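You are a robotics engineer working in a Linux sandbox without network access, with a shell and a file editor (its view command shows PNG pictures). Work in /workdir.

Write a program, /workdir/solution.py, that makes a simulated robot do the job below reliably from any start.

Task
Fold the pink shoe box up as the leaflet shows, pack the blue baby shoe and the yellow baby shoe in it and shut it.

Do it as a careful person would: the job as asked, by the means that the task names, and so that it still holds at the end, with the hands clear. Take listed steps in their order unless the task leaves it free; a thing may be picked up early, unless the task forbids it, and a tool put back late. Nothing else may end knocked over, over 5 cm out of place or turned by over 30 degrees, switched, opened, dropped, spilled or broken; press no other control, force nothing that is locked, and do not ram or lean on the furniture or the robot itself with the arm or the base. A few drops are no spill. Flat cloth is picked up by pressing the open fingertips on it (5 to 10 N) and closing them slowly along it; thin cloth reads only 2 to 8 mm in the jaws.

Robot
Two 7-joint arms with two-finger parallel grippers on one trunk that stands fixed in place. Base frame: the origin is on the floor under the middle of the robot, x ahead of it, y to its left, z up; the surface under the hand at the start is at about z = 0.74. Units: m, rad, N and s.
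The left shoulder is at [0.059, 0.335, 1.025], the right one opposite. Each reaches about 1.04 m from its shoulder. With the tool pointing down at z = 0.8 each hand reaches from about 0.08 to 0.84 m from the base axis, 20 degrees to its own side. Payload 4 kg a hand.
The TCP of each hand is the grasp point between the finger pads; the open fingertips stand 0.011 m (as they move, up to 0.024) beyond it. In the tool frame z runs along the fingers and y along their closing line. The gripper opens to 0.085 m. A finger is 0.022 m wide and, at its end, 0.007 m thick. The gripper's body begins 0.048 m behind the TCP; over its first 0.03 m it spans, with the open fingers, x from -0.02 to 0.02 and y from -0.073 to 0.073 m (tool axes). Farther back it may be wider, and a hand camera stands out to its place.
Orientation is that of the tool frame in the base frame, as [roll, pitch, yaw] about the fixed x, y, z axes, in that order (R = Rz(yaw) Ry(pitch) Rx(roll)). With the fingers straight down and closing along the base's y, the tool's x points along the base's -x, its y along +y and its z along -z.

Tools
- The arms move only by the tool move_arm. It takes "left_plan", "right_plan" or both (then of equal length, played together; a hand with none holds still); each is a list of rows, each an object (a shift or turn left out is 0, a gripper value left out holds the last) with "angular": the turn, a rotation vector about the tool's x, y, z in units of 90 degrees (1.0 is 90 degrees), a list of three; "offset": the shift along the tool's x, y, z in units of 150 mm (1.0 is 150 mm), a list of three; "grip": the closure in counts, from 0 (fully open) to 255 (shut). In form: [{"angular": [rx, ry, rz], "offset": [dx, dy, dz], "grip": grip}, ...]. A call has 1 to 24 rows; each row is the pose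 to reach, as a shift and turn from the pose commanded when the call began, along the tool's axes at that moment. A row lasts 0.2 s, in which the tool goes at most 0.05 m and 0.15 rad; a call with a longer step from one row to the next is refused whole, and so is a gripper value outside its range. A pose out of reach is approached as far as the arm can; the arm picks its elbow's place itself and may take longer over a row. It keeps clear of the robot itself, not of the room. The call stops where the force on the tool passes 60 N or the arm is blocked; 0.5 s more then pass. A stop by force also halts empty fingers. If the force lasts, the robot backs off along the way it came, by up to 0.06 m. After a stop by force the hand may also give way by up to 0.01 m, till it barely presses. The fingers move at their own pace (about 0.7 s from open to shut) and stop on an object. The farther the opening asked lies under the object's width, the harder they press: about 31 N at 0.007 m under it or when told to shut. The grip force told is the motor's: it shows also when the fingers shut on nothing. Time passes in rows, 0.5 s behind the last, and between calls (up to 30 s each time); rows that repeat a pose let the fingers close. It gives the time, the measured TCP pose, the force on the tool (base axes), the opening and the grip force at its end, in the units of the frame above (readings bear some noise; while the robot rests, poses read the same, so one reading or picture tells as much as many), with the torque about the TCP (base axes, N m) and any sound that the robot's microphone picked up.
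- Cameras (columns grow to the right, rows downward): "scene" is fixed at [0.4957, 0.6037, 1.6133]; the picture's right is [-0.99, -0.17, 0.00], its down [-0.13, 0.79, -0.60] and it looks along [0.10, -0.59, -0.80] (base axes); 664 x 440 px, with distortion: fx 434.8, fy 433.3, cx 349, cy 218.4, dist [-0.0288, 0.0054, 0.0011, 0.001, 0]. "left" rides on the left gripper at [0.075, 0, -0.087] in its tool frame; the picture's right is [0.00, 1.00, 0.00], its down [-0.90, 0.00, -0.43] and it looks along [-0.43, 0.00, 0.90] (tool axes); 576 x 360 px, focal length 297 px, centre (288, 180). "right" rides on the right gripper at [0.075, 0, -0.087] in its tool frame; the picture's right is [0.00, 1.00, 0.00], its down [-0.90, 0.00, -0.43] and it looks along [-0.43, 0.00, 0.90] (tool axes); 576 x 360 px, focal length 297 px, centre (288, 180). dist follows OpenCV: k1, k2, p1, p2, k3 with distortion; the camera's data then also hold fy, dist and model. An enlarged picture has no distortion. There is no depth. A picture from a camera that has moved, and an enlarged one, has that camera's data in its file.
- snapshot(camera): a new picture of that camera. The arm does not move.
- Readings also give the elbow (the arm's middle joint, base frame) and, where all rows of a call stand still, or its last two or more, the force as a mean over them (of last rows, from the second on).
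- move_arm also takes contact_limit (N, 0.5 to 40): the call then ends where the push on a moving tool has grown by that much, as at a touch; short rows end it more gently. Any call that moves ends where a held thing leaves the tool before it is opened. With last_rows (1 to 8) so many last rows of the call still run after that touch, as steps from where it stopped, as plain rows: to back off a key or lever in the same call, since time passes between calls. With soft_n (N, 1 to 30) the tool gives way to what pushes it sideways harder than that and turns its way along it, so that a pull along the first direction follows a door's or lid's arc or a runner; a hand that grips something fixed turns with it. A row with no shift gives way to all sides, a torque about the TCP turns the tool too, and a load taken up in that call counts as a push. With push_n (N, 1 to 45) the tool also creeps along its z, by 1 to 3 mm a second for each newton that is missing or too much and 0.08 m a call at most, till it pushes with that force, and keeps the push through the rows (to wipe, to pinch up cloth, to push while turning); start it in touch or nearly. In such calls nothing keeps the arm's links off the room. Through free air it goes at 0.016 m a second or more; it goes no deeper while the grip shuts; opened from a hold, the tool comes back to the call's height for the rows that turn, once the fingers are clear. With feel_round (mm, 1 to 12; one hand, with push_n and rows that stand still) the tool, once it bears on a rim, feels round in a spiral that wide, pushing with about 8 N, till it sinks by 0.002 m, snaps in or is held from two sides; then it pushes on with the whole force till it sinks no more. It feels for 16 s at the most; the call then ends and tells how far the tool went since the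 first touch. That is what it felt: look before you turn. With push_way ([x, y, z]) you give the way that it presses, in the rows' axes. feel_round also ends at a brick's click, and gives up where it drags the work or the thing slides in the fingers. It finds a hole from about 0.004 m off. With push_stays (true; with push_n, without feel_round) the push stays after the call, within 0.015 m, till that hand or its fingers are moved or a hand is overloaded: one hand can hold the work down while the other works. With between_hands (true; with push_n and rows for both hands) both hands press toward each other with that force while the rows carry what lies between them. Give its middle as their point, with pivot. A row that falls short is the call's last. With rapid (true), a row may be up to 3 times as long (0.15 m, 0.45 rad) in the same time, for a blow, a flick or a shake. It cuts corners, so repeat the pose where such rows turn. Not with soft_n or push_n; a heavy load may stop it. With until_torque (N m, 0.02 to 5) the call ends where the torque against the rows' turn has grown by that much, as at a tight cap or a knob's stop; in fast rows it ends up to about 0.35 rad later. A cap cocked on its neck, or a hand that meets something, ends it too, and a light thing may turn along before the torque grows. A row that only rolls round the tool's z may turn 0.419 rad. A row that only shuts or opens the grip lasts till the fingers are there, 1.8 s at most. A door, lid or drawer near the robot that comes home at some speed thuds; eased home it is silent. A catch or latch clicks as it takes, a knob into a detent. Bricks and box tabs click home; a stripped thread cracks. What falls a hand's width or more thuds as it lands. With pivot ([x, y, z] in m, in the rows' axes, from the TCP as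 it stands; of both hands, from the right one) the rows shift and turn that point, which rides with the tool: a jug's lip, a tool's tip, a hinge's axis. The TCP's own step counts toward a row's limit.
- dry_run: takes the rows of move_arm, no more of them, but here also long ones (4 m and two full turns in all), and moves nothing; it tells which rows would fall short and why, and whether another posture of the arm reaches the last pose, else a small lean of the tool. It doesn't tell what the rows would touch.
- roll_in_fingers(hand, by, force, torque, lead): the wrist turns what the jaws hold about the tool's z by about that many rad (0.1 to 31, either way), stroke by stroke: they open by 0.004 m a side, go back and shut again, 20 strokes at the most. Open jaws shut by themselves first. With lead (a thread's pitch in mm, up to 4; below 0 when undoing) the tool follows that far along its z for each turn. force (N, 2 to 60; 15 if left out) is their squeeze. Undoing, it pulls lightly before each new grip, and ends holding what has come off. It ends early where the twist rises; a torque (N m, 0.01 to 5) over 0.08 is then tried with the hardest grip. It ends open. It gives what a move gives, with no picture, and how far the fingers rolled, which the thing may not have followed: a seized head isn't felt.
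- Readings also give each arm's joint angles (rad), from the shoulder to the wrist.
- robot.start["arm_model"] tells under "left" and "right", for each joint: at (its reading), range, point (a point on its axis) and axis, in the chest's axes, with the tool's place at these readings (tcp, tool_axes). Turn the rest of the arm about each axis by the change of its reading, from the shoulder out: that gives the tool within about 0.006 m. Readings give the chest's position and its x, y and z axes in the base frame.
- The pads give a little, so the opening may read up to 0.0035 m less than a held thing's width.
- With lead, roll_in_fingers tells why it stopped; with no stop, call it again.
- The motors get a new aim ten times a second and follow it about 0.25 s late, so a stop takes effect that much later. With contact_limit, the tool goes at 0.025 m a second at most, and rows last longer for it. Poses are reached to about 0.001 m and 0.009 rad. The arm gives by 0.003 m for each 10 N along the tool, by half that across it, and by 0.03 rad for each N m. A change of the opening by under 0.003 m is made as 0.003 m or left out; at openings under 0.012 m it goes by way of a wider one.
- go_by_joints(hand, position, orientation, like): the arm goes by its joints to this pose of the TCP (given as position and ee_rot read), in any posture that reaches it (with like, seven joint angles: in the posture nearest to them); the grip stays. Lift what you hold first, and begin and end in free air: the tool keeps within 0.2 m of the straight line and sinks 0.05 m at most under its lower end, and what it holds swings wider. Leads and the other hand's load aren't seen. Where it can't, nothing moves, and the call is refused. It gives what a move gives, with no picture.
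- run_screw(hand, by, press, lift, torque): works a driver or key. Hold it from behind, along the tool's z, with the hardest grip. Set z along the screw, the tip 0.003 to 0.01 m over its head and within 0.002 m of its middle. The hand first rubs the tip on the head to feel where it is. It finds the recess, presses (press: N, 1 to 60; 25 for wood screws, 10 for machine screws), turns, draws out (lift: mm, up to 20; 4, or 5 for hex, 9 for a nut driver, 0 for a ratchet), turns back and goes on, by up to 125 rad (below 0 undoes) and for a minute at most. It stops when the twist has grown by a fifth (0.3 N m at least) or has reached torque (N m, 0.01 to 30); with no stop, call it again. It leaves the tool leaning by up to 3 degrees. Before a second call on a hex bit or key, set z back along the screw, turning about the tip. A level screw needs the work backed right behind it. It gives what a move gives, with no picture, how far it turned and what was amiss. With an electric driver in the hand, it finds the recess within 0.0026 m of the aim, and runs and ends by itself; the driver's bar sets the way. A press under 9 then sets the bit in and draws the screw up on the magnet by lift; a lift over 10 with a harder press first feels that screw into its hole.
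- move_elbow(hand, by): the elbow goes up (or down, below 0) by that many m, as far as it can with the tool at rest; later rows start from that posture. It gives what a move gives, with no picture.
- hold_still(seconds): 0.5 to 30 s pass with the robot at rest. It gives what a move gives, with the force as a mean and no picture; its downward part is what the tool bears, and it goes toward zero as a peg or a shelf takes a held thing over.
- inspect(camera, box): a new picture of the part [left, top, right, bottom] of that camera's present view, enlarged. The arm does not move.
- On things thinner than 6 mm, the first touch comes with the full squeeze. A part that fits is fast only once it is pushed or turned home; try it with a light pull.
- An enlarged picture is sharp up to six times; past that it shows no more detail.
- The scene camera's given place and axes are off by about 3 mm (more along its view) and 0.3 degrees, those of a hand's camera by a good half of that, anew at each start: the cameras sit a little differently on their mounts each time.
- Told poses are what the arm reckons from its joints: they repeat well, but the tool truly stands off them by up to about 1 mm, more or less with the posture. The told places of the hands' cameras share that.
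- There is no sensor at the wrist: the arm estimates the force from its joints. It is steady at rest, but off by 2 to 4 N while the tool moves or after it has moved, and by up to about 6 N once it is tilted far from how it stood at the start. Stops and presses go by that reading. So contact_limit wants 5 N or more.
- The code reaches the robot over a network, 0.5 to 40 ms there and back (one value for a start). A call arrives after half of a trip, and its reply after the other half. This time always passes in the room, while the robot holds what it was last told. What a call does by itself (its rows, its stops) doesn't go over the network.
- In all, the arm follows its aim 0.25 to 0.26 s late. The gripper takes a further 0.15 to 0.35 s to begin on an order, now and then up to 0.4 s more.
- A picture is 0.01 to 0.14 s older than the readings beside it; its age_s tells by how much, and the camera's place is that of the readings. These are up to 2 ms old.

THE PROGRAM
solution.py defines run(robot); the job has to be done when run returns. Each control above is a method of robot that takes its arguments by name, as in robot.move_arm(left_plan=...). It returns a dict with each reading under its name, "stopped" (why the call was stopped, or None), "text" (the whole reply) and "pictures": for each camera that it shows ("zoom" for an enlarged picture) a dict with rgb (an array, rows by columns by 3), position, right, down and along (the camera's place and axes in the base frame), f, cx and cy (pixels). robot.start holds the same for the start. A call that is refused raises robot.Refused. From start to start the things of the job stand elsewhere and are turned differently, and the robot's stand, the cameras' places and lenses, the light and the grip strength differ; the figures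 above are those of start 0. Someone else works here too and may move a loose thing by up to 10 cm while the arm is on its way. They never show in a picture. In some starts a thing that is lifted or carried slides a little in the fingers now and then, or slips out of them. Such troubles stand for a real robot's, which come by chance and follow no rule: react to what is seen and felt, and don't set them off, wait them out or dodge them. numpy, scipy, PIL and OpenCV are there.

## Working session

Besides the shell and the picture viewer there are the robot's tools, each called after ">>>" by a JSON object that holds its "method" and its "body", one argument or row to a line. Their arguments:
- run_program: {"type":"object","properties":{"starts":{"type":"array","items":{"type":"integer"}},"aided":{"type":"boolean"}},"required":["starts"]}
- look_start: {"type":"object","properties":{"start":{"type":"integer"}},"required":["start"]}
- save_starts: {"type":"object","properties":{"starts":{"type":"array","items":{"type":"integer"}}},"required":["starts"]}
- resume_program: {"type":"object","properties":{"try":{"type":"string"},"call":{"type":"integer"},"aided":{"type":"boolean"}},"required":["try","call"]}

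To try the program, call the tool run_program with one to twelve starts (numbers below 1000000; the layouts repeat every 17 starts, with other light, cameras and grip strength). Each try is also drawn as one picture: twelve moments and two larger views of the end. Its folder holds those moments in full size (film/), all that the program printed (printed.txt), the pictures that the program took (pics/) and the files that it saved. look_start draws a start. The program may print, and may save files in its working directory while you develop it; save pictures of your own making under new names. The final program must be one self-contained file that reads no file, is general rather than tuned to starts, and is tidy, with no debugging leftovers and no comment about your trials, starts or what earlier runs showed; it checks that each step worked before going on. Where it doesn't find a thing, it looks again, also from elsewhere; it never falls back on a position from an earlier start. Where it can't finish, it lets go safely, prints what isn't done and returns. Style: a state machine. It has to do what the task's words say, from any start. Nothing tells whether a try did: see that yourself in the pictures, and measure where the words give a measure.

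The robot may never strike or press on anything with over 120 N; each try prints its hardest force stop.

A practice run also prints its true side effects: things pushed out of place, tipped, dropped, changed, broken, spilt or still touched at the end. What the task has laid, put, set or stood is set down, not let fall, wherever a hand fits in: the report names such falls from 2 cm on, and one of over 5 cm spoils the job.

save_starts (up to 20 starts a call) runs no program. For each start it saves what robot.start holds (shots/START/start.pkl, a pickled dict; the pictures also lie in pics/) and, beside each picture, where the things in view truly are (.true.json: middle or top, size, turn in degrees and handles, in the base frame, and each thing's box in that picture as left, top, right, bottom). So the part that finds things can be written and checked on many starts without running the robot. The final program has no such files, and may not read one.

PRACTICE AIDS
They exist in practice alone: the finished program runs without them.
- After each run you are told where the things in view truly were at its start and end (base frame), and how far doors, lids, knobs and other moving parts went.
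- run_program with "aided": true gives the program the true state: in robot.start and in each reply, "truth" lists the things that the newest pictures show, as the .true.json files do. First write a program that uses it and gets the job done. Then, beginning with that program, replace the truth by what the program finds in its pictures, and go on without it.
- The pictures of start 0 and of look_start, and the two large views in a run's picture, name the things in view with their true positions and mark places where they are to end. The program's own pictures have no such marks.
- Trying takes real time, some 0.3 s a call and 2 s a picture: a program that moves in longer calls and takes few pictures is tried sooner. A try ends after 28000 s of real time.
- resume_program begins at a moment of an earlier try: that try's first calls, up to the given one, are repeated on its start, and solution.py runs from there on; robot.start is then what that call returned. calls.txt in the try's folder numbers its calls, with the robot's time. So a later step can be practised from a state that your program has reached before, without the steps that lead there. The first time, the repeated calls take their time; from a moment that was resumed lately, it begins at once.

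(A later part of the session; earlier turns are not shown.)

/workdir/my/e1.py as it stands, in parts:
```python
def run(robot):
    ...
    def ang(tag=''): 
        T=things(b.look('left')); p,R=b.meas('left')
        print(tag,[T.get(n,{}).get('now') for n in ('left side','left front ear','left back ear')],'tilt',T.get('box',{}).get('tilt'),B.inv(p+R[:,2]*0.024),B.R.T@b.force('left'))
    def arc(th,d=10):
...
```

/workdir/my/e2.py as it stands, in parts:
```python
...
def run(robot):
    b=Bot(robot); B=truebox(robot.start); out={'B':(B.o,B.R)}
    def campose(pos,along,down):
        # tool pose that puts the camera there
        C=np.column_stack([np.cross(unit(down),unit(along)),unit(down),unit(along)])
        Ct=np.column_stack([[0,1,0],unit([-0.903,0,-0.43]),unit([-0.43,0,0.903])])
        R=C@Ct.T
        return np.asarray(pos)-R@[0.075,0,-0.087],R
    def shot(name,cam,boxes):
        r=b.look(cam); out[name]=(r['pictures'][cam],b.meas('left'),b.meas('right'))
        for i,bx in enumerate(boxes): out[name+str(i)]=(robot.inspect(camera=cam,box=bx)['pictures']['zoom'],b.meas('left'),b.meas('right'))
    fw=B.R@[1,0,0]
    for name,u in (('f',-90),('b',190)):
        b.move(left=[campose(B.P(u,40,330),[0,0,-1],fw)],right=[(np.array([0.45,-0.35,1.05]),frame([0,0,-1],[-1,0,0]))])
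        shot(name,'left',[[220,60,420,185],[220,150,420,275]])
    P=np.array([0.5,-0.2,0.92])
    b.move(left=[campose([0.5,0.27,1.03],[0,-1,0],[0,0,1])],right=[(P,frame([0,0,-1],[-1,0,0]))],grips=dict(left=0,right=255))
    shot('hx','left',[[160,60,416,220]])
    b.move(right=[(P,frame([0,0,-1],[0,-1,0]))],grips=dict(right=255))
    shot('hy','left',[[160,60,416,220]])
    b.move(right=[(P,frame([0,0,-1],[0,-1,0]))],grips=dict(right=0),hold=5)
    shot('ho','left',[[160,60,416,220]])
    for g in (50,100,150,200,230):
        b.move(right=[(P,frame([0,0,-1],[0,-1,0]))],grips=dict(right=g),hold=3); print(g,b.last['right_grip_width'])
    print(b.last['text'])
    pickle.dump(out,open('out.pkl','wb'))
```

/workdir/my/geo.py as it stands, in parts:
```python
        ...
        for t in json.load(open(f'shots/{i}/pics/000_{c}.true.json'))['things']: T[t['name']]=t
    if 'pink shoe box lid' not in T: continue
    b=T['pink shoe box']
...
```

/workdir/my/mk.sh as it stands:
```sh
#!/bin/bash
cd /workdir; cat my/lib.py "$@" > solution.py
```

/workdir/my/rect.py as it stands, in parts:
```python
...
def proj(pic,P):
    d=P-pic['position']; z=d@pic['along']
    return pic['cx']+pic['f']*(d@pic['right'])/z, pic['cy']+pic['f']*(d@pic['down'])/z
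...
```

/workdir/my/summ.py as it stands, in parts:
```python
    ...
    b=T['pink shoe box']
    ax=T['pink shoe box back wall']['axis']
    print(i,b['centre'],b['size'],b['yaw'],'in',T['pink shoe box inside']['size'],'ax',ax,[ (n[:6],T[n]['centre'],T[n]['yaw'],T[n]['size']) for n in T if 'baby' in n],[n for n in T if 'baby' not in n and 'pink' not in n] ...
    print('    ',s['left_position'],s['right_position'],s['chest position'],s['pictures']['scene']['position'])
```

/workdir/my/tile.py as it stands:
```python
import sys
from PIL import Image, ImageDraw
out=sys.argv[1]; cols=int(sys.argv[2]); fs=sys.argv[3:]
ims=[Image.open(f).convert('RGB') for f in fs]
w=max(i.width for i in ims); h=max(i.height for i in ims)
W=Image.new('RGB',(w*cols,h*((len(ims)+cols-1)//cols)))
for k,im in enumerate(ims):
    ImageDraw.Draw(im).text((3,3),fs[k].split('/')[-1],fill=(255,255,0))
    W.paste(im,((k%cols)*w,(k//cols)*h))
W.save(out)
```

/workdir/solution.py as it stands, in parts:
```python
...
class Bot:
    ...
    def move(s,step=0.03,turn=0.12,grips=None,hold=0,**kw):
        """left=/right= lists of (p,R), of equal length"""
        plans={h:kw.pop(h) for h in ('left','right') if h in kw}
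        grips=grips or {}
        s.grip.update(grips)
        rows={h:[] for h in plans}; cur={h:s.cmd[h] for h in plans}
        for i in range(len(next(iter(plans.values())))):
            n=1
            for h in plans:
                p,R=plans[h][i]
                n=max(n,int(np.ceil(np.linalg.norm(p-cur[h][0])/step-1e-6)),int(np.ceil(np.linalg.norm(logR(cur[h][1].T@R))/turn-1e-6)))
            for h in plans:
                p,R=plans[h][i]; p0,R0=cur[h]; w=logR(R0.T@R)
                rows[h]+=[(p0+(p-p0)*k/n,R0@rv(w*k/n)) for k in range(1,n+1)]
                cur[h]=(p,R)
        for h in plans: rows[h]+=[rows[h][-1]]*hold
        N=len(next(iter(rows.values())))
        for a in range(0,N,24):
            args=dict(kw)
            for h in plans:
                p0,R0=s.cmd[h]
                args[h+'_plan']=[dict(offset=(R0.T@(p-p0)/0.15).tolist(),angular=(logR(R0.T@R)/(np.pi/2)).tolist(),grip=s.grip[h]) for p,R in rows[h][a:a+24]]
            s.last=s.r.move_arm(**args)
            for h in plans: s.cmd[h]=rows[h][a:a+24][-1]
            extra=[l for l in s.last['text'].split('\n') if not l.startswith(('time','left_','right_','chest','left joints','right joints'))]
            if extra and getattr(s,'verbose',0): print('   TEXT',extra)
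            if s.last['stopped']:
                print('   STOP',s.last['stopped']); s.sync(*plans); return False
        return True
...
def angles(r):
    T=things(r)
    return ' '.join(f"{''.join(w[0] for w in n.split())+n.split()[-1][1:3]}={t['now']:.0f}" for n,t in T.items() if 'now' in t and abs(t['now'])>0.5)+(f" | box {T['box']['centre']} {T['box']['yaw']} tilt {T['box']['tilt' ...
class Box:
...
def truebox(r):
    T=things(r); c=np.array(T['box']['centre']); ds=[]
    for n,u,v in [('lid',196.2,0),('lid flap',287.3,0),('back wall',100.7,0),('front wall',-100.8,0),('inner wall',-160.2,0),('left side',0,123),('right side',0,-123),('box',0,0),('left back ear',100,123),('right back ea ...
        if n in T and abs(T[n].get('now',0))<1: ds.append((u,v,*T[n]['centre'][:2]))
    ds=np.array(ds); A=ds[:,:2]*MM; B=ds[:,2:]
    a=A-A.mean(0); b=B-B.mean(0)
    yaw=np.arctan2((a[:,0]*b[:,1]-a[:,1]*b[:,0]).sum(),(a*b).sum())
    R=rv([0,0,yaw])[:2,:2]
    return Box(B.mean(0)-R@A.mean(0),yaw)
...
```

View /workdir/my/blank.png

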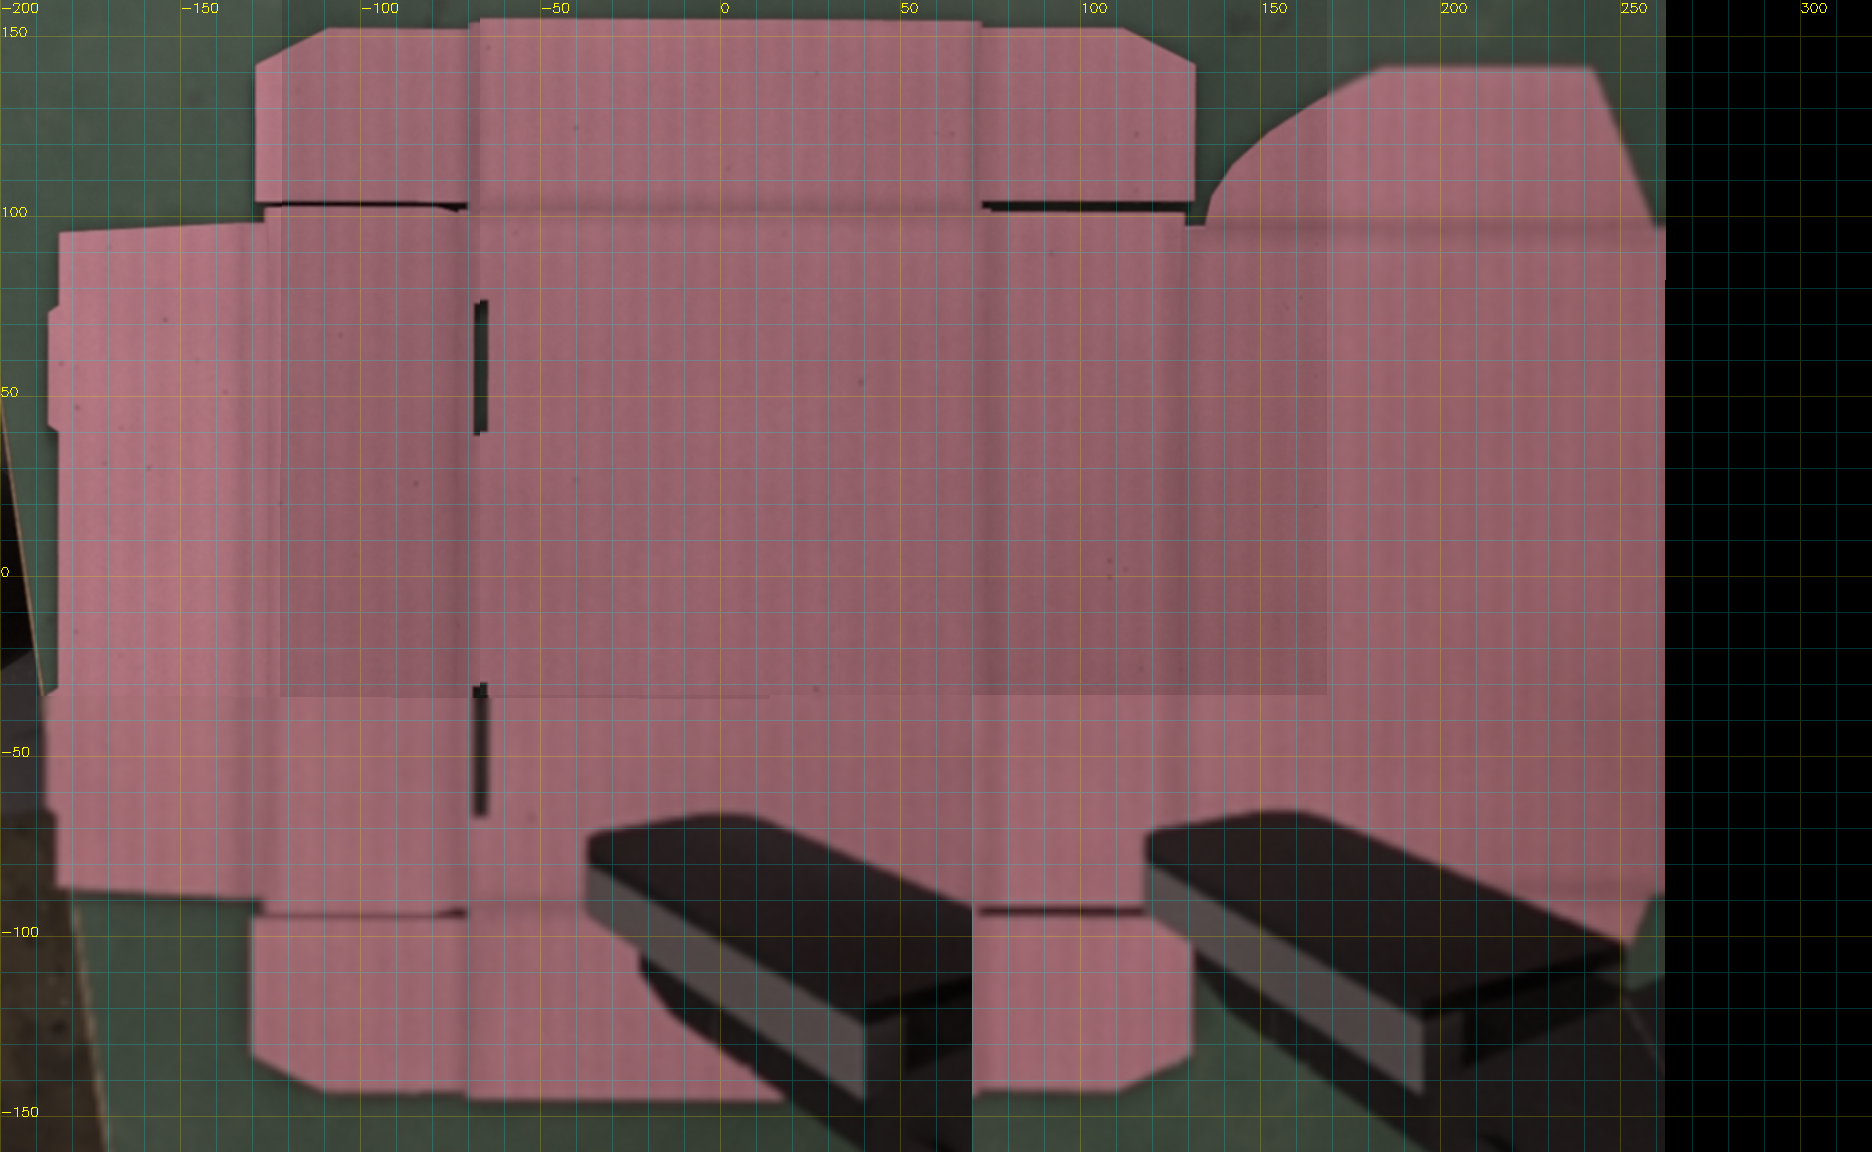

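View /workdir/my/hand.png

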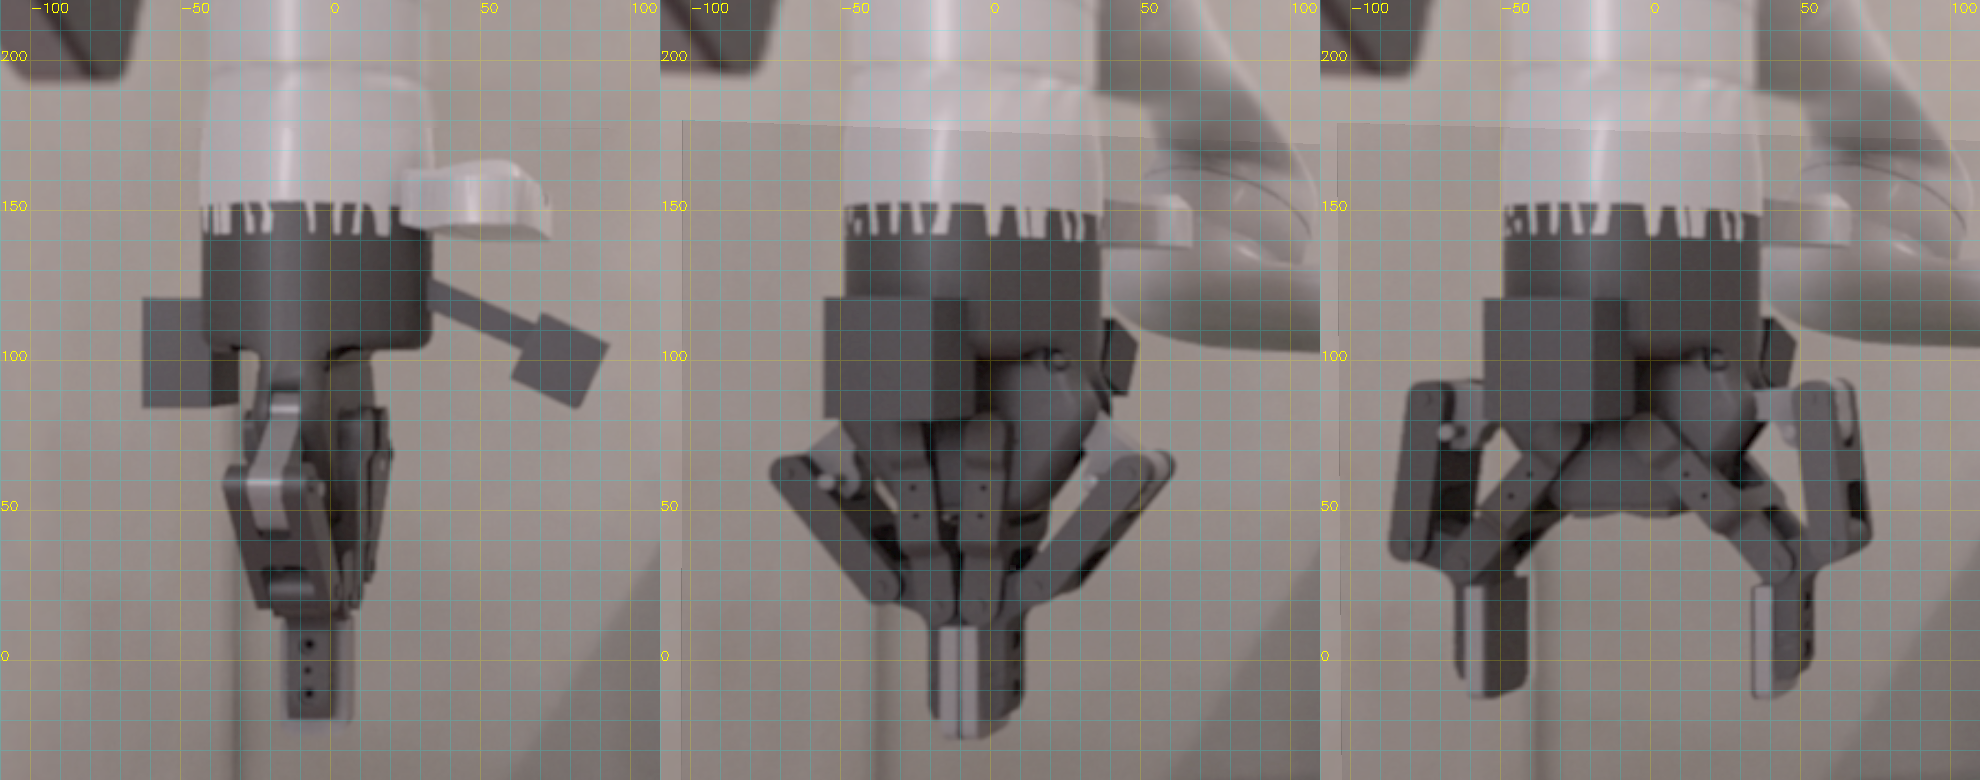

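```bash
cd /workdir
cat > my/lib.py <<'E'
import numpy as np
from scipy.spatial.transform import Rotation as Rot
from PIL import Image
np.set_printoptions(precision=1,suppress=True,linewidth=200)
MM=1e-3
SIGN={'left':1,'right':-1}; OTHER={'left':'right','right':'left'}
def sin(a): return np.sin(np.radians(a))
def cos(a): return np.cos(np.radians(a))
def rv(v): return Rot.from_rotvec(v).as_matrix()
def rz(a): return rv([0,0,np.radians(a)])
def logR(R): return Rot.from_matrix(R).as_rotvec()
def reach(gap): return 24-56.93+np.sqrt(57.15**2-(gap/2-5)**2)
def axes(q):
    return rv(np.radians([-q[5],q[4],0]))@rz(q[3])@np.diag([1.,-1,-1])
def tcp(q):
    R=axes(q); return (q[:3]-R[:,2]*reach(q[6]))*MM,R
class Box:
    def __init__(s,o,yaw): s.o=np.array(o,float); s.yaw=yaw; s.R=rz(yaw)
    def P(s,p): return s.o+s.R@np.asarray(p,float)
    def inv(s,p): return s.R.T@(np.asarray(p)-s.o)
    def q(s,h,tip,cam=180,lean=(0,0),gap=0):
        """pose written for the left hand; mirrored for the right"""
        g=SIGN[h]; l=s.R@[lean[0],g*lean[1],0]
        return np.array([*s.P([tip[0],g*tip[1],tip[2]]),180+g*(cam-180)+s.yaw,l[0],l[1],gap])
class Bot:
    def __init__(s,robot):
        s.r=robot; s.last=robot.start; s.q={}; s.cmd={}; s.pics=dict(robot.start.get('pictures',{}))
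        for h in SIGN: s.sync(h,s.last[h+'_grip_width']*1000)
    def meas(s,h):
        return np.array(s.last[h+'_position']),Rot.from_euler('xyz',s.last[h+'_ee_rot']).as_matrix()
    def force(s,h): return np.array(s.last[h+'_force'])
    def tip(s,h):
        p,R=s.meas(h); return p/MM+R[:,2]*reach(min(85,s.last[h+'_grip_width']*1000))
    def sync(s,h,gap=None):
        p,R=s.cmd[h]=s.meas(h)
        gap=min(85,s.q[h][6] if gap is None else gap)
        up=-R[:,2]; a=np.degrees(np.arccos(np.clip(up[2],-1,1))); l=up[:2]/max(1e-9,np.hypot(*up[:2]))*a
        x=rv(np.radians([-l[1],l[0],0])).T@R[:,0]; c=np.degrees(np.arctan2(x[1],x[0]))
        mid=s.q[h][3] if h in s.q else 180+SIGN[h]*125
        s.q[h]=np.array([*(p/MM+R[:,2]*reach(gap)),mid+(c-mid+180)%360-180,*l,gap])
    def rows(s,plans,step,turn,hold):
        rows={h:[] for h in plans}; cur={h:s.q[h] for h in plans}
        for i in range(max(len(v) for v in plans.values())):
            n=1; to={h:v[min(i,len(v)-1)] for h,v in plans.items()}
            for h in plans:
                d=to[h]-cur[h]; ang=np.hypot(d[3],np.hypot(d[4],d[5]))*1.1
                n=max(n,np.ceil((np.linalg.norm(d[:3])+0.42*np.hypot(d[4],d[5]))/step-1e-6),np.ceil(ang/turn-1e-6))
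            for h in plans:
                rows[h]+=[cur[h]+(to[h]-cur[h])*k/n for k in range(1,int(n)+1)]
            cur=to
        return {h:v+[v[-1]]*hold for h,v in rows.items()}
    def move(s,plans,step=40,turn=8,hold=0,**kw):
        rows=s.rows(plans,step,turn,hold)
        for a in range(0,len(next(iter(rows.values()))),24):
            args=dict(kw)
            for h in plans:
                p0,R0=s.cmd[h]; out=[]
                for q in rows[h][a:a+24]:
                    p,R=tcp(q)
                    out.append(dict(offset=(R0.T@(p-p0)/0.15).tolist(),angular=(logR(R0.T@R)/(np.pi/2)).tolist(),grip=int(np.clip(round(255-3*q[6]),0,255))))
                args[h+'_plan']=out
            s.last=s.r.move_arm(**args)
            for h in plans: s.q[h]=rows[h][a:a+24][-1]; s.cmd[h]=tcp(s.q[h])
            extra=[l for l in s.last['text'].split('\n') if not l.startswith(('time','left_','right_','chest','left joints','right joints'))]
            if extra: print('   TEXT',s.r._n,extra)
            if s.last['stopped']:
                for h in plans: s.sync(h)
                return False
        return True
    def travel(s,goals,z,step=40):
        plans={}
        for h,q in goals.items():
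            a=s.q[h].copy(); a[2]=max(a[2],z); b=q.copy(); b[2]=max(b[2],z); plans[h]=[a,b,q]
        return s.move(plans,step=step)
    def wait(s,t): s.last=s.r.hold_still(seconds=t)
    def look(s,cam='scene'):
        r=s.r.snapshot(camera=cam); s.pics[cam]=r['pictures'][cam]; return r
def things(r):
    return {x['name'].replace('pink shoe box ','').replace('pink shoe box','box'):x for x in r['truth']}
def angles(r):
    T=things(r)
    return ' '.join(f"{n.replace('left ','L').replace('right ','R').replace(' ','_')}={t['now']:.0f}" for n,t in sorted(T.items()) if 'now' in t and abs(t['now'])>0.9)+(f" | box {T['box']['centre']} {T['box']['yaw']} tilt {T['box']['tilt']}" if 'box' in T else '')
def truebox(r):
    T=things(r); c=np.array(T['box']['centre'])*1000; ds=[]
    for n,key,u,v in [('back wall','pivot',74.1,0),('front wall','pivot',-74.1,0),('left side','pivot',0,96.5),('right side','pivot',0,-96.5),('box','centre',0,0)]:
        if n in T: ds.append((u,v,*(np.array(T[n][key][:2])*1000)))
    if 'lid' in T and abs(T['back wall']['now'])<1 and abs(T['lid']['now'])<1: ds.append((196.2,0,*(np.array(T['lid']['centre'][:2])*1000)))
    ds=np.array(ds); A=ds[:,:2]; B=ds[:,2:]
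    a=A-A.mean(0); b=B-B.mean(0)
    yaw=np.degrees(np.arctan2((a[:,0]*b[:,1]-a[:,1]*b[:,0]).sum(),(a*b).sum())) if len(ds)>1 else (T['box']['yaw']+180)%180-90
    return Box([*(B.mean(0)-rz(yaw)[:2,:2]@A.mean(0)),740],yaw)
def zoom(bot,cam,p,half,name=None):
    pic=bot.pics[cam]
    d=p*MM-pic['position']; z=d@pic['along']
    x=pic['cx']+pic['f']*(d@pic['right'])/z; y=pic['cy']+pic['f']*(d@pic['down'])/z
    H,W=pic['rgb'].shape[:2]; a=half*MM*pic['f']/z; b=a*H/W
    r=bot.r.inspect(camera=cam,box=[int(max(0,x-a)),int(max(0,y-b)),int(min(W,x+a)),int(min(H,y+b))])
    if name: Image.fromarray(r['pictures']['zoom']['rgb']).save(name+'.png')
    return r
def rep(b,B,h,tag=''):
    print(tag,h[0],'tip',B.inv(b.tip(h)),'cmd',B.inv(b.q[h][:3]),'F',B.R.T@b.force(h),'w',round(b.last[h+'_grip_width']*1000,1),'n',b.r._n,'t',b.last['time'])
def ang(b,cam,tag=''):
    r=b.look(cam); Image.fromarray(r['pictures'][cam]['rgb']).save(f'{b.r._n:03d}_{tag}.png'); print(tag,'n',b.r._n,angles(r)); return r
E
cat > my/steps.py <<'E'
def hold(b,B,h,u,v,cam=180,lean=(0,10),z=100):
    b.travel({h:B.q(h,(u,v,12),cam,lean)},B.o[2]+z)
    b.move({h:[B.q(h,(u,v,-5),cam,lean)]},step=6)
def side(b,B,h,u=-25):
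    def edge(v,w,lean):
        return B.q(h,(u,v+10.6*cos(lean),w-10.6*sin(lean)),270,(0,lean))
    def at(th,r,off,lean): return edge(96.5+r*cos(th)+off*sin(th),1.5+r*sin(th)-off*cos(th),lean)
    b.travel({h:edge(158,10,0)},B.o[2]+100)
    b.move({h:[edge(158,-0.7,0),edge(140,-0.7,0)]},step=4)
    rep(b,B,h,'preload')
    b.move({h:[at(th,43.5,1.5-2*min(1,th/10)+0.7,0) for th in range(5,61,5)]},step=5)
    rep(b,B,h,'lifted')
    b.move({h:[at(55,58,4,0),at(35,64,4,15),at(20,62,2,35)]},step=10)
    b.move({h:[at(th,43,1.5,35) for th in list(range(40,131,10))+[134]]},step=10)
    b.wait(5); rep(b,B,h,'over')
    b.move({h:[at(th,43,1.5,35) for th in range(120,59,-20)]},step=20)
def ear(b,B,h,end,sd=80,top=155,cam=270,lean=(0,15),r=42):
    up=np.array([0,cos(sd),sin(sd)]); inw=np.array([0,-sin(sd),cos(sd)]); out=np.array([end,0,0.])
    o=np.array([end*70.7,96.5,1.5])
    R=axes([0,0,0,cam,*lean])
    pts=np.array([[x*a,y*c,-z] for a,c,z in ((10.6,4.5,0),(10.6,7.5,3),(10.6,7.5,22),(7.5,13,8),(7.5,13,22)) for x in (-1,1) for y in (-1,1)])@R.T
    def at(ph,gap=0):
        d=out*cos(ph)+inw*sin(ph); n=out*sin(ph)-inw*cos(ph)
        return B.q(h,o+d*r+up*28+n*(1.5+gap+(-pts@n).max()),cam,lean)
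    b.travel({h:at(0,8)},B.o[2]+85)
    b.move({h:[at(ph) for ph in list(range(0,top,15))+[top]]},step=14)
    b.wait(4); rep(b,B,h,'ear')
    b.move({h:[at(ph) for ph in range(top-20,60,-20)]},step=20)
E
cat > my/e3.py <<'E'
def run(robot):
    b=Bot(robot); B=truebox(robot.start); print(B.o,B.yaw)
    for h in ('left','right'):
        o=OTHER[h]
        b.travel({h:B.q(h,(-25,200,110),270),o:B.q(o,(30,35,100),180,(0,10))},850)
        hold(b,B,o,30,35); rep(b,B,o,'hold')
        side(b,B,h); ang(b,h,'side')
    for h in ('right','left'):
        o=OTHER[h]
        for end in (-1,1):
            b.travel({h:B.q(h,(end*110,150,100),270,(0,15)),o:B.q(o,(-end*105,50,100),180,(0,15))},840)
            hold(b,B,o,-end*105,50,lean=(0,15))
            ear(b,B,h,end); ang(b,h,'ear')
    b.travel({h:B.q(h,(0,200,200),180) for h in SIGN},900)
    r=zoom(b,'scene',B.P([0,0,30]),200,'end'); print(angles(r),robot._n)
E
my/mk.sh my/steps.py my/e3.py
```

```text
(no output)
```

>>> {"method": "run_program", "body": {
  "starts": [15],
  "aided": true
}}

```text
start 15: the program ran to its end; ended at 119 s after 56 calls; force stops 0; side effects: none; picture: runs/012_start15/film.png
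truly, at the start (base frame, m): pink shoe box middle [0.441, 0.015, 0.741], turned -98.0 degrees; blue baby shoe middle [0.403, 0.27, 0.755], turned -162.0 degrees; pink shoe box inside top [0.442, 0.015, 0.743], turned -98.0 degrees; yellow baby shoe middle [0.401, -0.229, 0.755], turned 150.0 degrees; pink shoe box left back ear middle [0.557, 0.123, 0.741], turned to 0.0 degrees (shut 90.0, open 0.0); pink shoe box left side middle [0.458, 0.137, 0.741], turned to 0.0 degrees (shut 90.0, open 0.0); pink shoe box right back ear middle [0.522, -0.121, 0.741], turned to 0.0 degrees (shut 90.0, open 0.0); pink shoe box right side middle [0.423, -0.107, 0.741], turned to 0.0 degrees (shut 90.0, open 0.0); pink shoe box left lid wing middle [0.654, 0.098, 0.741], turned to 0.0 degrees (shut 90.0, open 0.0); pink shoe box left front ear middle [0.359, 0.151, 0.741], turned to -0.0 degrees (shut 90.0, open 0.0); pink shoe box right lid wing middle [0.622, -0.124, 0.741], turned to 0.0 degrees (shut 90.0, open 0.0); duster middle [0.564, 0.555, 0.759], its own corners [[0.633, 0.6, 0.741], [0.612, 0.526, 0.758], [0.474, 0.504, 0.741], [0.477, 0.587, 0.751]], 24% lying open; pink shoe box right front ear middle [0.324, -0.092, 0.741], turned to -0.0 degrees (shut 90.0, open 0.0); pink shoe box back wall middle [0.54, 0.001, 0.741], turned to -0.0 degrees (shut 90.0, open 0.0); pink shoe box lid middle [0.635, -0.013, 0.741], turned to 0.0 degrees (shut 90.0, open 0.0); pink shoe box front wall middle [0.341, 0.03, 0.741], turned to -0.0 degrees (shut 90.0, open 0.0)
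truly, at the end (base frame, m): pink shoe box middle [0.442, 0.018, 0.742], turned -98.0 degrees; blue baby shoe middle [0.403, 0.27, 0.755], turned -162.0 degrees; pink shoe box inside top [0.444, 0.018, 0.743], turned -98.0 degrees; yellow baby shoe middle [0.401, -0.229, 0.755], turned 150.0 degrees; pink shoe box right side middle [0.428, -0.087, 0.766], turned to 68.6 degrees (shut 90.0, open 0.0); pink shoe box left side middle [0.459, 0.138, 0.751], turned to 21.1 degrees (shut 90.0, open 0.0); pink shoe box right front ear middle [0.359, -0.05, 0.777], turned to 85.0 degrees (shut 90.0, open 0.0); pink shoe box right back ear middle [0.503, -0.07, 0.777], turned to 86.5 degrees (shut 90.0, open 0.0); pink shoe box left back ear middle [0.558, 0.125, 0.751], turned to 0.4 degrees (shut 90.0, open 0.0); pink shoe box left front ear middle [0.36, 0.152, 0.751], turned to 0.0 degrees (shut 90.0, open 0.0); pink shoe box left lid wing middle [0.655, 0.102, 0.742], turned to 0.1 degrees (shut 90.0, open 0.0); pink shoe box back wall middle [0.542, 0.004, 0.742], turned to -0.0 degrees (shut 90.0, open 0.0); pink shoe box right lid wing middle [0.625, -0.12, 0.742], turned to 0.1 degrees (shut 90.0, open 0.0); pink shoe box front wall middle [0.342, 0.032, 0.741], turned to 0.0 degrees (shut 90.0, open 0.0); pink shoe box wall top middle [0.313, 0.036, 0.742], turned to 0.8 degrees (shut 90.0, open 0.0); pink shoe box inner wall middle [0.284, 0.04, 0.742], turned to -0.0 degrees (shut 90.0, open 0.0)
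truly, parts that move: pink shoe box left back ear turns from 90 (shut) to 0 (open) degrees: 0 at the start, 0 to 0.4 on the way, 0.4 at the end; pink shoe box left side turns from 90 (shut) to 0 (open) degrees: 0 at the start, 0 to 51.6 on the way, 21.1 at the end; pink shoe box right back ear turns from 90 (shut) to 0 (open) degrees: 0 at the start, -3.7 to 151 on the way, 86.5 at the end; pink shoe box right side turns from 90 (shut) to 0 (open) degrees: 0 at the start, 0 to 130.3 on the way, 68.6 at the end; pink shoe box left lid wing turns from 90 (shut) to 0 (open) degrees: 0 at the start, 0 to 0.1 on the way, 0.1 at the end; pink shoe box left front ear turns from 90 (shut) to 0 (open) degrees: -0 at the start, -0 to -0 on the way, 0 at the end; pink shoe box right lid wing turns from 90 (shut) to 0 (open) degrees: 0 at the start, 0 to 0.1 on the way, 0.1 at the end; pink shoe box right front ear turns from 90 (shut) to 0 (open) degrees: -0 at the start, -0 to 147.8 on the way, 85 at the end
[440.8  15.4 740. ] -8.29218270352307
hold r tip [ 31.1 -35.5   2.4] cmd [ 30. -35.  -5.] F [-4.  -3.  17.3] w 0.0 n 4 t 6.2
preload l tip [-25.7 158.2   0. ] cmd [-25.  150.6  -0.7] F [-0.4 11.8  2.1] w 0.0 n 6 t 10.0
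lifted l tip [-26.6 136.6  41.8] cmd [-25.  129.   39.1] F [-3.   9.6  7.2] w 0.0 n 7 t 12.9
over l tip [-25.5  76.4  27.3] cmd [-25.   76.4  27.4] F [ 3.  -1.7  0.3] w 0.0 n 10 t 23.9
side n 12 Lside=21 | box [0.441, 0.012, 0.741] -97.0 tilt 0
hold l tip [30.1 35.1  2.7] cmd [30. 35. -5.] F [-2.5  2.3 15.8] w 0.0 n 15 t 32.3
preload r tip [ -26.1 -160.7   -0.2] cmd [ -25.  -150.6   -0.7] F [ -0.3 -16.2   9.1] w 0.0 n 17 t 36.0
lifted r tip [ -25.8 -132.4   38.9] cmd [ -25.  -129.    39.1] F [ 1.  -5.5  5.2] w 0.0 n 18 t 39.0
over r tip [-24.7 -77.   28.2] cmd [-25.  -76.4  27.4] F [ 1.5 -3.   2.5] w 0.0 n 21 t 49.9
side n 23 Lside=21 Rside=75 | box [0.443, 0.017, 0.741] -99.0 tilt 0
ear r tip [-39.2 -70.3  35. ] cmd [-39.4 -69.6  34.7] F [-0.1  1.8  1.3] w 0.0 n 29 t 65.0
ear n 31 Lside=21 Rfront_ear=85 Rside=70 | box [0.443, 0.016, 0.741] -99.0 tilt 0
ear r tip [ 39.5 -70.4  35.1] cmd [ 39.4 -69.6  34.7] F [2.1 1.9 1. ] w 0.0 n 37 t 80.7
ear n 39 Lside=21 Rback_ear=87 Rfront_ear=85 Rside=69 | box [0.442, 0.018, 0.742] -98.0 tilt 0
ear l tip [-40.1  68.9  34.1] cmd [-39.4  69.6  34.7] F [ 1.5 -1.4 -1.9] w 0.0 n 45 t 97.7
ear n 47 Lside=21 Rback_ear=86 Rfront_ear=85 Rside=69 | box [0.442, 0.018, 0.741] -98.0 tilt 0
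ear l tip [39.  69.9 34.6] cmd [39.4 69.6 34.7] F [ 0.5 -3.5 -2.5] w 0.0 n 53 t 113.5
ear n 55 Lside=21 Rback_ear=86 Rfront_ear=85 Rside=69 | box [0.442, 0.018, 0.742] -98.0 tilt 0
Lside=21 Rback_ear=86 Rfront_ear=85 Rside=69 | box [0.442, 0.018, 0.742] -98.0 tilt 0 57
```

```bash
cd /workdir; python3 - <<'E'
s=open('my/lib.py').read()
s=s.replace("        for h in SIGN: s.sync(h,s.last[h+'_grip_width']*1000)","        if 'left_position' not in s.last: s.wait(0.5)\n        if 'scene' not in s.pics: s.look()\n        for h in SIGN: s.sync(h,s.last[h+'_grip_width']*1000)")
open('my/lib.py','w').write(s)
E
cat > my/steps.py <<'E'
def hold(b,B,h,u,v,cam=180,lean=(0,10),z=100,w=-9):
    b.travel({h:B.q(h,(u,v,12),cam,lean)},B.o[2]+z)
    b.move({h:[B.q(h,(u,v,w),cam,lean)]},step=7)
def side(b,B,h,u=-25,top=137):
    def edge(v,w,lean):
        return B.q(h,(u,v+10.6*cos(lean),w-10.6*sin(lean)),270,(0,lean))
    def at(th,r,off,lean): return edge(96.5+r*cos(th)+off*sin(th),1.5+r*sin(th)-off*cos(th),lean)
    b.travel({h:edge(158,10,0)},B.o[2]+100)
    b.move({h:[edge(158,-0.3,0),edge(141,-0.3,0)]},step=5)
    rep(b,B,h,'preload')
    b.move({h:[at(th,44.5,1.5-2*min(1,th/10)+0.3,0) for th in range(5,61,5)]},step=5)
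    rep(b,B,h,'lifted')
    b.move({h:[at(55,58,4,0),edge(156,25,12),edge(156,11,25),edge(142,11,25),at(40,44,1.5,35)]},step=12)
    b.move({h:[at(th,44,1.5,35) for th in list(range(50,131,10))+[top]]},step=10)
    b.wait(6); rep(b,B,h,'over')
    b.move({h:[at(th,44,1.5,35) for th in range(120,59,-20)]},step=20)
def ear(b,B,h,end,sd=79,cam=180,last=24):
    # the inner finger of the open hand sweeps the ear round; then the jaws press it toward the side
    up=np.array([0,cos(sd),sin(sd)]); inw=np.array([0,-sin(sd),cos(sd)]); out=np.array([end,0,0.])
    o=np.array([end*70.7,96.5,1.5]); lean=(0,90-sd); gap=62
    # finger section relative to the middle of its pad face: along u, and inward
    pts=np.array([[x*a,c] for a,c in ((10.6,0),(10.6,7.5),(7.5,13)) for x in (-1,1)])
    def pose(p,gap): return B.q(h,o+out*p[0]+inw*(p[1]-gap/2)+up*27,cam,lean,gap)
    def at(ph,r=42,clear=0):
        d=np.array([cos(ph),sin(ph)]); n=np.array([sin(ph),-cos(ph)])
        k=np.argmax(-pts@n)
        return d*r+n*(1.5+clear)-pts[k]
    b.travel({h:pose(at(1,42,8),gap)},B.o[2]+85)
    b.move({h:[pose(at(ph),gap) for ph in (1,20,40,60,80,100,115)]},step=14)
    p=at(115); print(p)
    b.move({h:[pose((p[0]+(-42-p[0])*k,p[1]+(last-1.5-p[1])*k),(p[1]+(last-1.5-p[1])*k)+1.5+12*(1-k)) for k in np.linspace(0.2,1,5)]},step=8,hold=2)
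    b.wait(4); rep(b,B,h,'ear')
    b.move({h:[pose((-42,50),62),pose(at(100,42,3),62),pose(at(85,42,6),62)]},step=14)
E
cat > my/e3.py <<'E'
def run(robot):
    b=Bot(robot); B=truebox(robot.start); print(B.o,B.yaw)
    for h in ('left','right'):
        o=OTHER[h]
        b.travel({h:B.q(h,(-25,170,100),270),o:B.q(o,(30,35,100),180,(0,10))},840)
        hold(b,B,o,30,35); rep(b,B,o,'hold')
        side(b,B,h); ang(b,h,'side')
    for h in ('right','left'):
        o=OTHER[h]
        for end in (-1,1):
            b.travel({h:B.q(h,(end*110,150,90),180,(0,11),62),o:B.q(o,(-end*105,50,90),180,(0,15))},830)
            hold(b,B,o,-end*105,50,lean=(0,15),z=0,w=-2)
            ear(b,B,h,end); ang(b,h,'ear')
    b.travel({h:B.q(h,(0,200,200),180) for h in SIGN},900)
    r=zoom(b,'scene',B.P([0,0,30]),200,'end'); print(angles(r),robot._n)
E
my/mk.sh my/steps.py my/e3.py
```

```text
(no output)
```

>>> {"method": "run_program", "body": {
  "starts": [15],
  "aided": true
}}

```text
start 15: the program ran to its end; ended at 128 s after 60 calls; force stops 0; side effects: none; picture: runs/013_start15/film.png
truly, at the start (base frame, m): pink shoe box middle [0.441, 0.015, 0.741], turned -98.0 degrees; blue baby shoe middle [0.403, 0.27, 0.755], turned -162.0 degrees; pink shoe box inside top [0.442, 0.015, 0.743], turned -98.0 degrees; yellow baby shoe middle [0.401, -0.229, 0.755], turned 150.0 degrees; pink shoe box left back ear middle [0.557, 0.123, 0.741], turned to 0.0 degrees (shut 90.0, open 0.0); pink shoe box left side middle [0.458, 0.137, 0.741], turned to 0.0 degrees (shut 90.0, open 0.0); pink shoe box right back ear middle [0.522, -0.121, 0.741], turned to 0.0 degrees (shut 90.0, open 0.0); pink shoe box right side middle [0.423, -0.107, 0.741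], turned to 0.0 degrees (shut 90.0, open 0.0); pink shoe box left lid wing middle [0.654, 0.098, 0.741], turned to 0.0 degrees (shut 90.0, open 0.0); pink shoe box left front ear middle [0.359, 0.151, 0.741], turned to -0.0 degrees (shut 90.0, open 0.0); pink shoe box right lid wing middle [0.622, -0.124, 0.741], turned to 0.0 degrees (shut 90.0, open 0.0); duster middle [0.564, 0.555, 0.759], its own corners [[0.633, 0.6, 0.741], [0.612, 0.526, 0.758], [0.474, 0.504, 0.741], [0.477, 0.587, 0.751]], 24% lying open; pink shoe box right front ear middle [0.324, -0.092, 0.741], turned to -0.0 degrees (shut 90.0, open 0.0); pink shoe box back wall middle [0.54, 0.001, 0.741], turned to -0.0 degrees (shut 90.0, open 0.0); pink shoe box lid middle [0.635, -0.013, 0.741], turned to 0.0 degrees (shut 90.0, open 0.0); pink shoe box front wall middle [0.341, 0.03, 0.741], turned to -0.0 degrees (shut 90.0, open 0.0)
truly, at the end (base frame, m): pink shoe box middle [0.442, -0.01, 0.742], turned -90.0 degrees; blue baby shoe middle [0.403, 0.27, 0.755], turned -162.0 degrees; pink shoe box inside top [0.444, -0.01, 0.743], turned -90.0 degrees; yellow baby shoe middle [0.401, -0.229, 0.755], turned 150.0 degrees; pink shoe box right side middle [0.442, -0.112, 0.768], turned to 78.5 degrees (shut 90.0, open 0.0); pink shoe box right front ear middle [0.363, -0.085, 0.773], turned to 73.9 degrees (shut 90.0, open 0.0); pink shoe box left side middle [0.442, 0.096, 0.766], turned to 68.1 degrees (shut 90.0, open 0.0); pink shoe box left back ear middle [0.508, 0.07, 0.777], turned to 98.4 degrees (shut 90.0, open 0.0); pink shoe box right back ear middle [0.542, -0.111, 0.768], turned to 1.1 degrees (shut 90.0, open 0.0); pink shoe box left front ear middle [0.342, 0.095, 0.766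], turned to 1.4 degrees (shut 90.0, open 0.0); pink shoe box front wall middle [0.341, -0.011, 0.742], turned to -0.0 degrees (shut 90.0, open 0.0); pink shoe box wall top middle [0.311, -0.011, 0.742], turned to 0.5 degrees (shut 90.0, open 0.0); pink shoe box left lid wing middle [0.641, 0.103, 0.742], turned to 0.1 degrees (shut 90.0, open 0.0); pink shoe box inner wall middle [0.282, -0.011, 0.742], turned to 0.5 degrees (shut 90.0, open 0.0); pink shoe box back wall middle [0.543, -0.01, 0.741], turned to 0.0 degrees (shut 90.0, open 0.0); pink shoe box right lid wing middle [0.642, -0.122, 0.742], turned to 0.1 degrees (shut 90.0, open 0.0)
truly, parts that move: pink shoe box left back ear turns from 90 (shut) to 0 (open) degrees: 0 at the start, -1.2 to 168.9 on the way, 98.4 at the end; pink shoe box left side turns from 90 (shut) to 0 (open) degrees: 0 at the start, 0 to 134.2 on the way, 68.1 at the end; pink shoe box right back ear turns from 90 (shut) to 0 (open) degrees: 0 at the start, -4.1 to 1.2 on the way, 1.1 at the end; pink shoe box right side turns from 90 (shut) to 0 (open) degrees: 0 at the start, 0 to 134.5 on the way, 78.5 at the end; pink shoe box left lid wing turns from 90 (shut) to 0 (open) degrees: 0 at the start, 0 to 0.1 on the way, 0.1 at the end; pink shoe box left front ear turns from 90 (shut) to 0 (open) degrees: -0 at the start, -3.5 to 3.6 on the way, 1.4 at the end; pink shoe box right lid wing turns from 90 (shut) to 0 (open) degrees: 0 at the start, 0 to 0.1 on the way, 0.1 at the end; pink shoe box right front ear turns from 90 (shut) to 0 (open) degrees: -0 at the start, -0.7 to 157.7 on the way, 73.9 at the end
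[440.8  15.4 740. ] -8.29218270352307
hold r tip [ 30.8 -35.3   2.2] cmd [ 30. -35.  -9.] F [-3.4 -4.8 24.1] w 0.0 n 4 t 6.0
preload l tip [-25.7 159.9   0.2] cmd [-25.  151.6  -0.3] F [-0.2 11.7 -0.6] w 0.0 n 6 t 9.7
lifted l tip [-26.2 136.5  44.3] cmd [-25.  129.2  40.1] F [-1.8 11.5  9.7] w 0.0 n 7 t 12.6
over l tip [-25.3  74.4  27.9] cmd [-25.   74.   26.5] F [0.9 1.  3.5] w 0.0 n 10 t 24.8
side n 12 Lside=78 | box [0.441, 0.015, 0.741] -98.0 tilt 0
hold l tip [29.9 34.8  2.6] cmd [30. 35. -9.] F [-5.4  6.2 22.7] w 0.0 n 15 t 33.1
preload r tip [ -25.5 -161.    -0.3] cmd [ -25.  -151.6   -0.3] F [  1.  -14.3   4.8] w 0.0 n 17 t 36.6
lifted r tip [ -26.3 -137.1   44.2] cmd [ -25.  -129.2   40.1] F [ -1.9 -15.3  13.1] w 0.0 n 18 t 39.5
over r tip [-24.4 -74.6  27.7] cmd [-25.  -74.   26.5] F [ 0.8 -2.5  5.3] w 0.0 n 21 t 51.7
side n 23 Lside=78 Rside=78 | box [0.442, 0.016, 0.741] -99.0 tilt 0
[-5.8 38.7]
ear r tip [-28.8 -92.1  29.6] cmd [-28.7 -91.3  30. ] F [-0.2 -2.2  0.8] w 24.0 n 30 t 70.3
ear n 32 Lback_ear=-1 Lside=74 Rfront_ear=71 Rside=76 | box [0.444, 0.001, 0.741] -94.0 tilt 0
[-5.8 38.7]
ear r tip [ 31.9 -96.4  30.2] cmd [ 28.7 -91.3  30. ] F [ 8.3 -7.8  1.7] w 25.2 n 39 t 88.6
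ear n 41 Lback_ear=-1 Lfront_ear=-3 Lside=60 Rback_ear=1 Rfront_ear=74 Rside=79 | box [0.443, 0.002, 0.742] -93.0 tilt 0
[-5.8 38.7]
ear l tip [-29.2  91.3  30.7] cmd [-28.7  91.3  30. ] F [ 1.1 -0.5 -2.2] w 24.0 n 48 t 105.7
ear n 50 Lback_ear=-1 Lfront_ear=4 Lside=108 Rback_ear=1 Rfront_ear=74 Rside=79 | box [0.442, -0.001, 0.741] -92.0 tilt 0
[-5.8 38.7]
ear l tip [28.6 91.  30.4] cmd [28.7 91.3 30. ] F [ 1.5 -1.9 -1.6] w 23.6 n 57 t 123.5
ear n 59 Lback_ear=98 Lfront_ear=1 Lside=68 Rback_ear=1 Rfront_ear=74 Rside=78 | box [0.442, -0.01, 0.741] -90.0 tilt 0
Lback_ear=98 Lfront_ear=1 Lside=68 Rback_ear=1 Rfront_ear=74 Rside=78 | box [0.442, -0.01, 0.742] -90.0 tilt 0 61
```

```bash
cd /workdir; for g in osmesa egl; do MUJOCO_GL=$g python3 -c "
import mujoco
m=mujoco.MjModel.from_xml_string('<mujoco><worldbody><geom size=\"1\"/></worldbody></mujoco>')
r=mujoco.Renderer(m,100,100); d=mujoco.MjData(m); r.update_scene(d); print(r.render().shape)" 2>&1 | tail -1; done
```

```text
AttributeError: 'NoneType' object has no attribute 'glGetError'
AttributeError: 'NoneType' object has no attribute 'eglQueryString'
```

```bash
cd /workdir; python3 my/tile.py my/t.png 3 runs/013_start15/{012_side,023_side,032_ear,041_ear,059_ear,end}.png
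```

```text
(no output)
```

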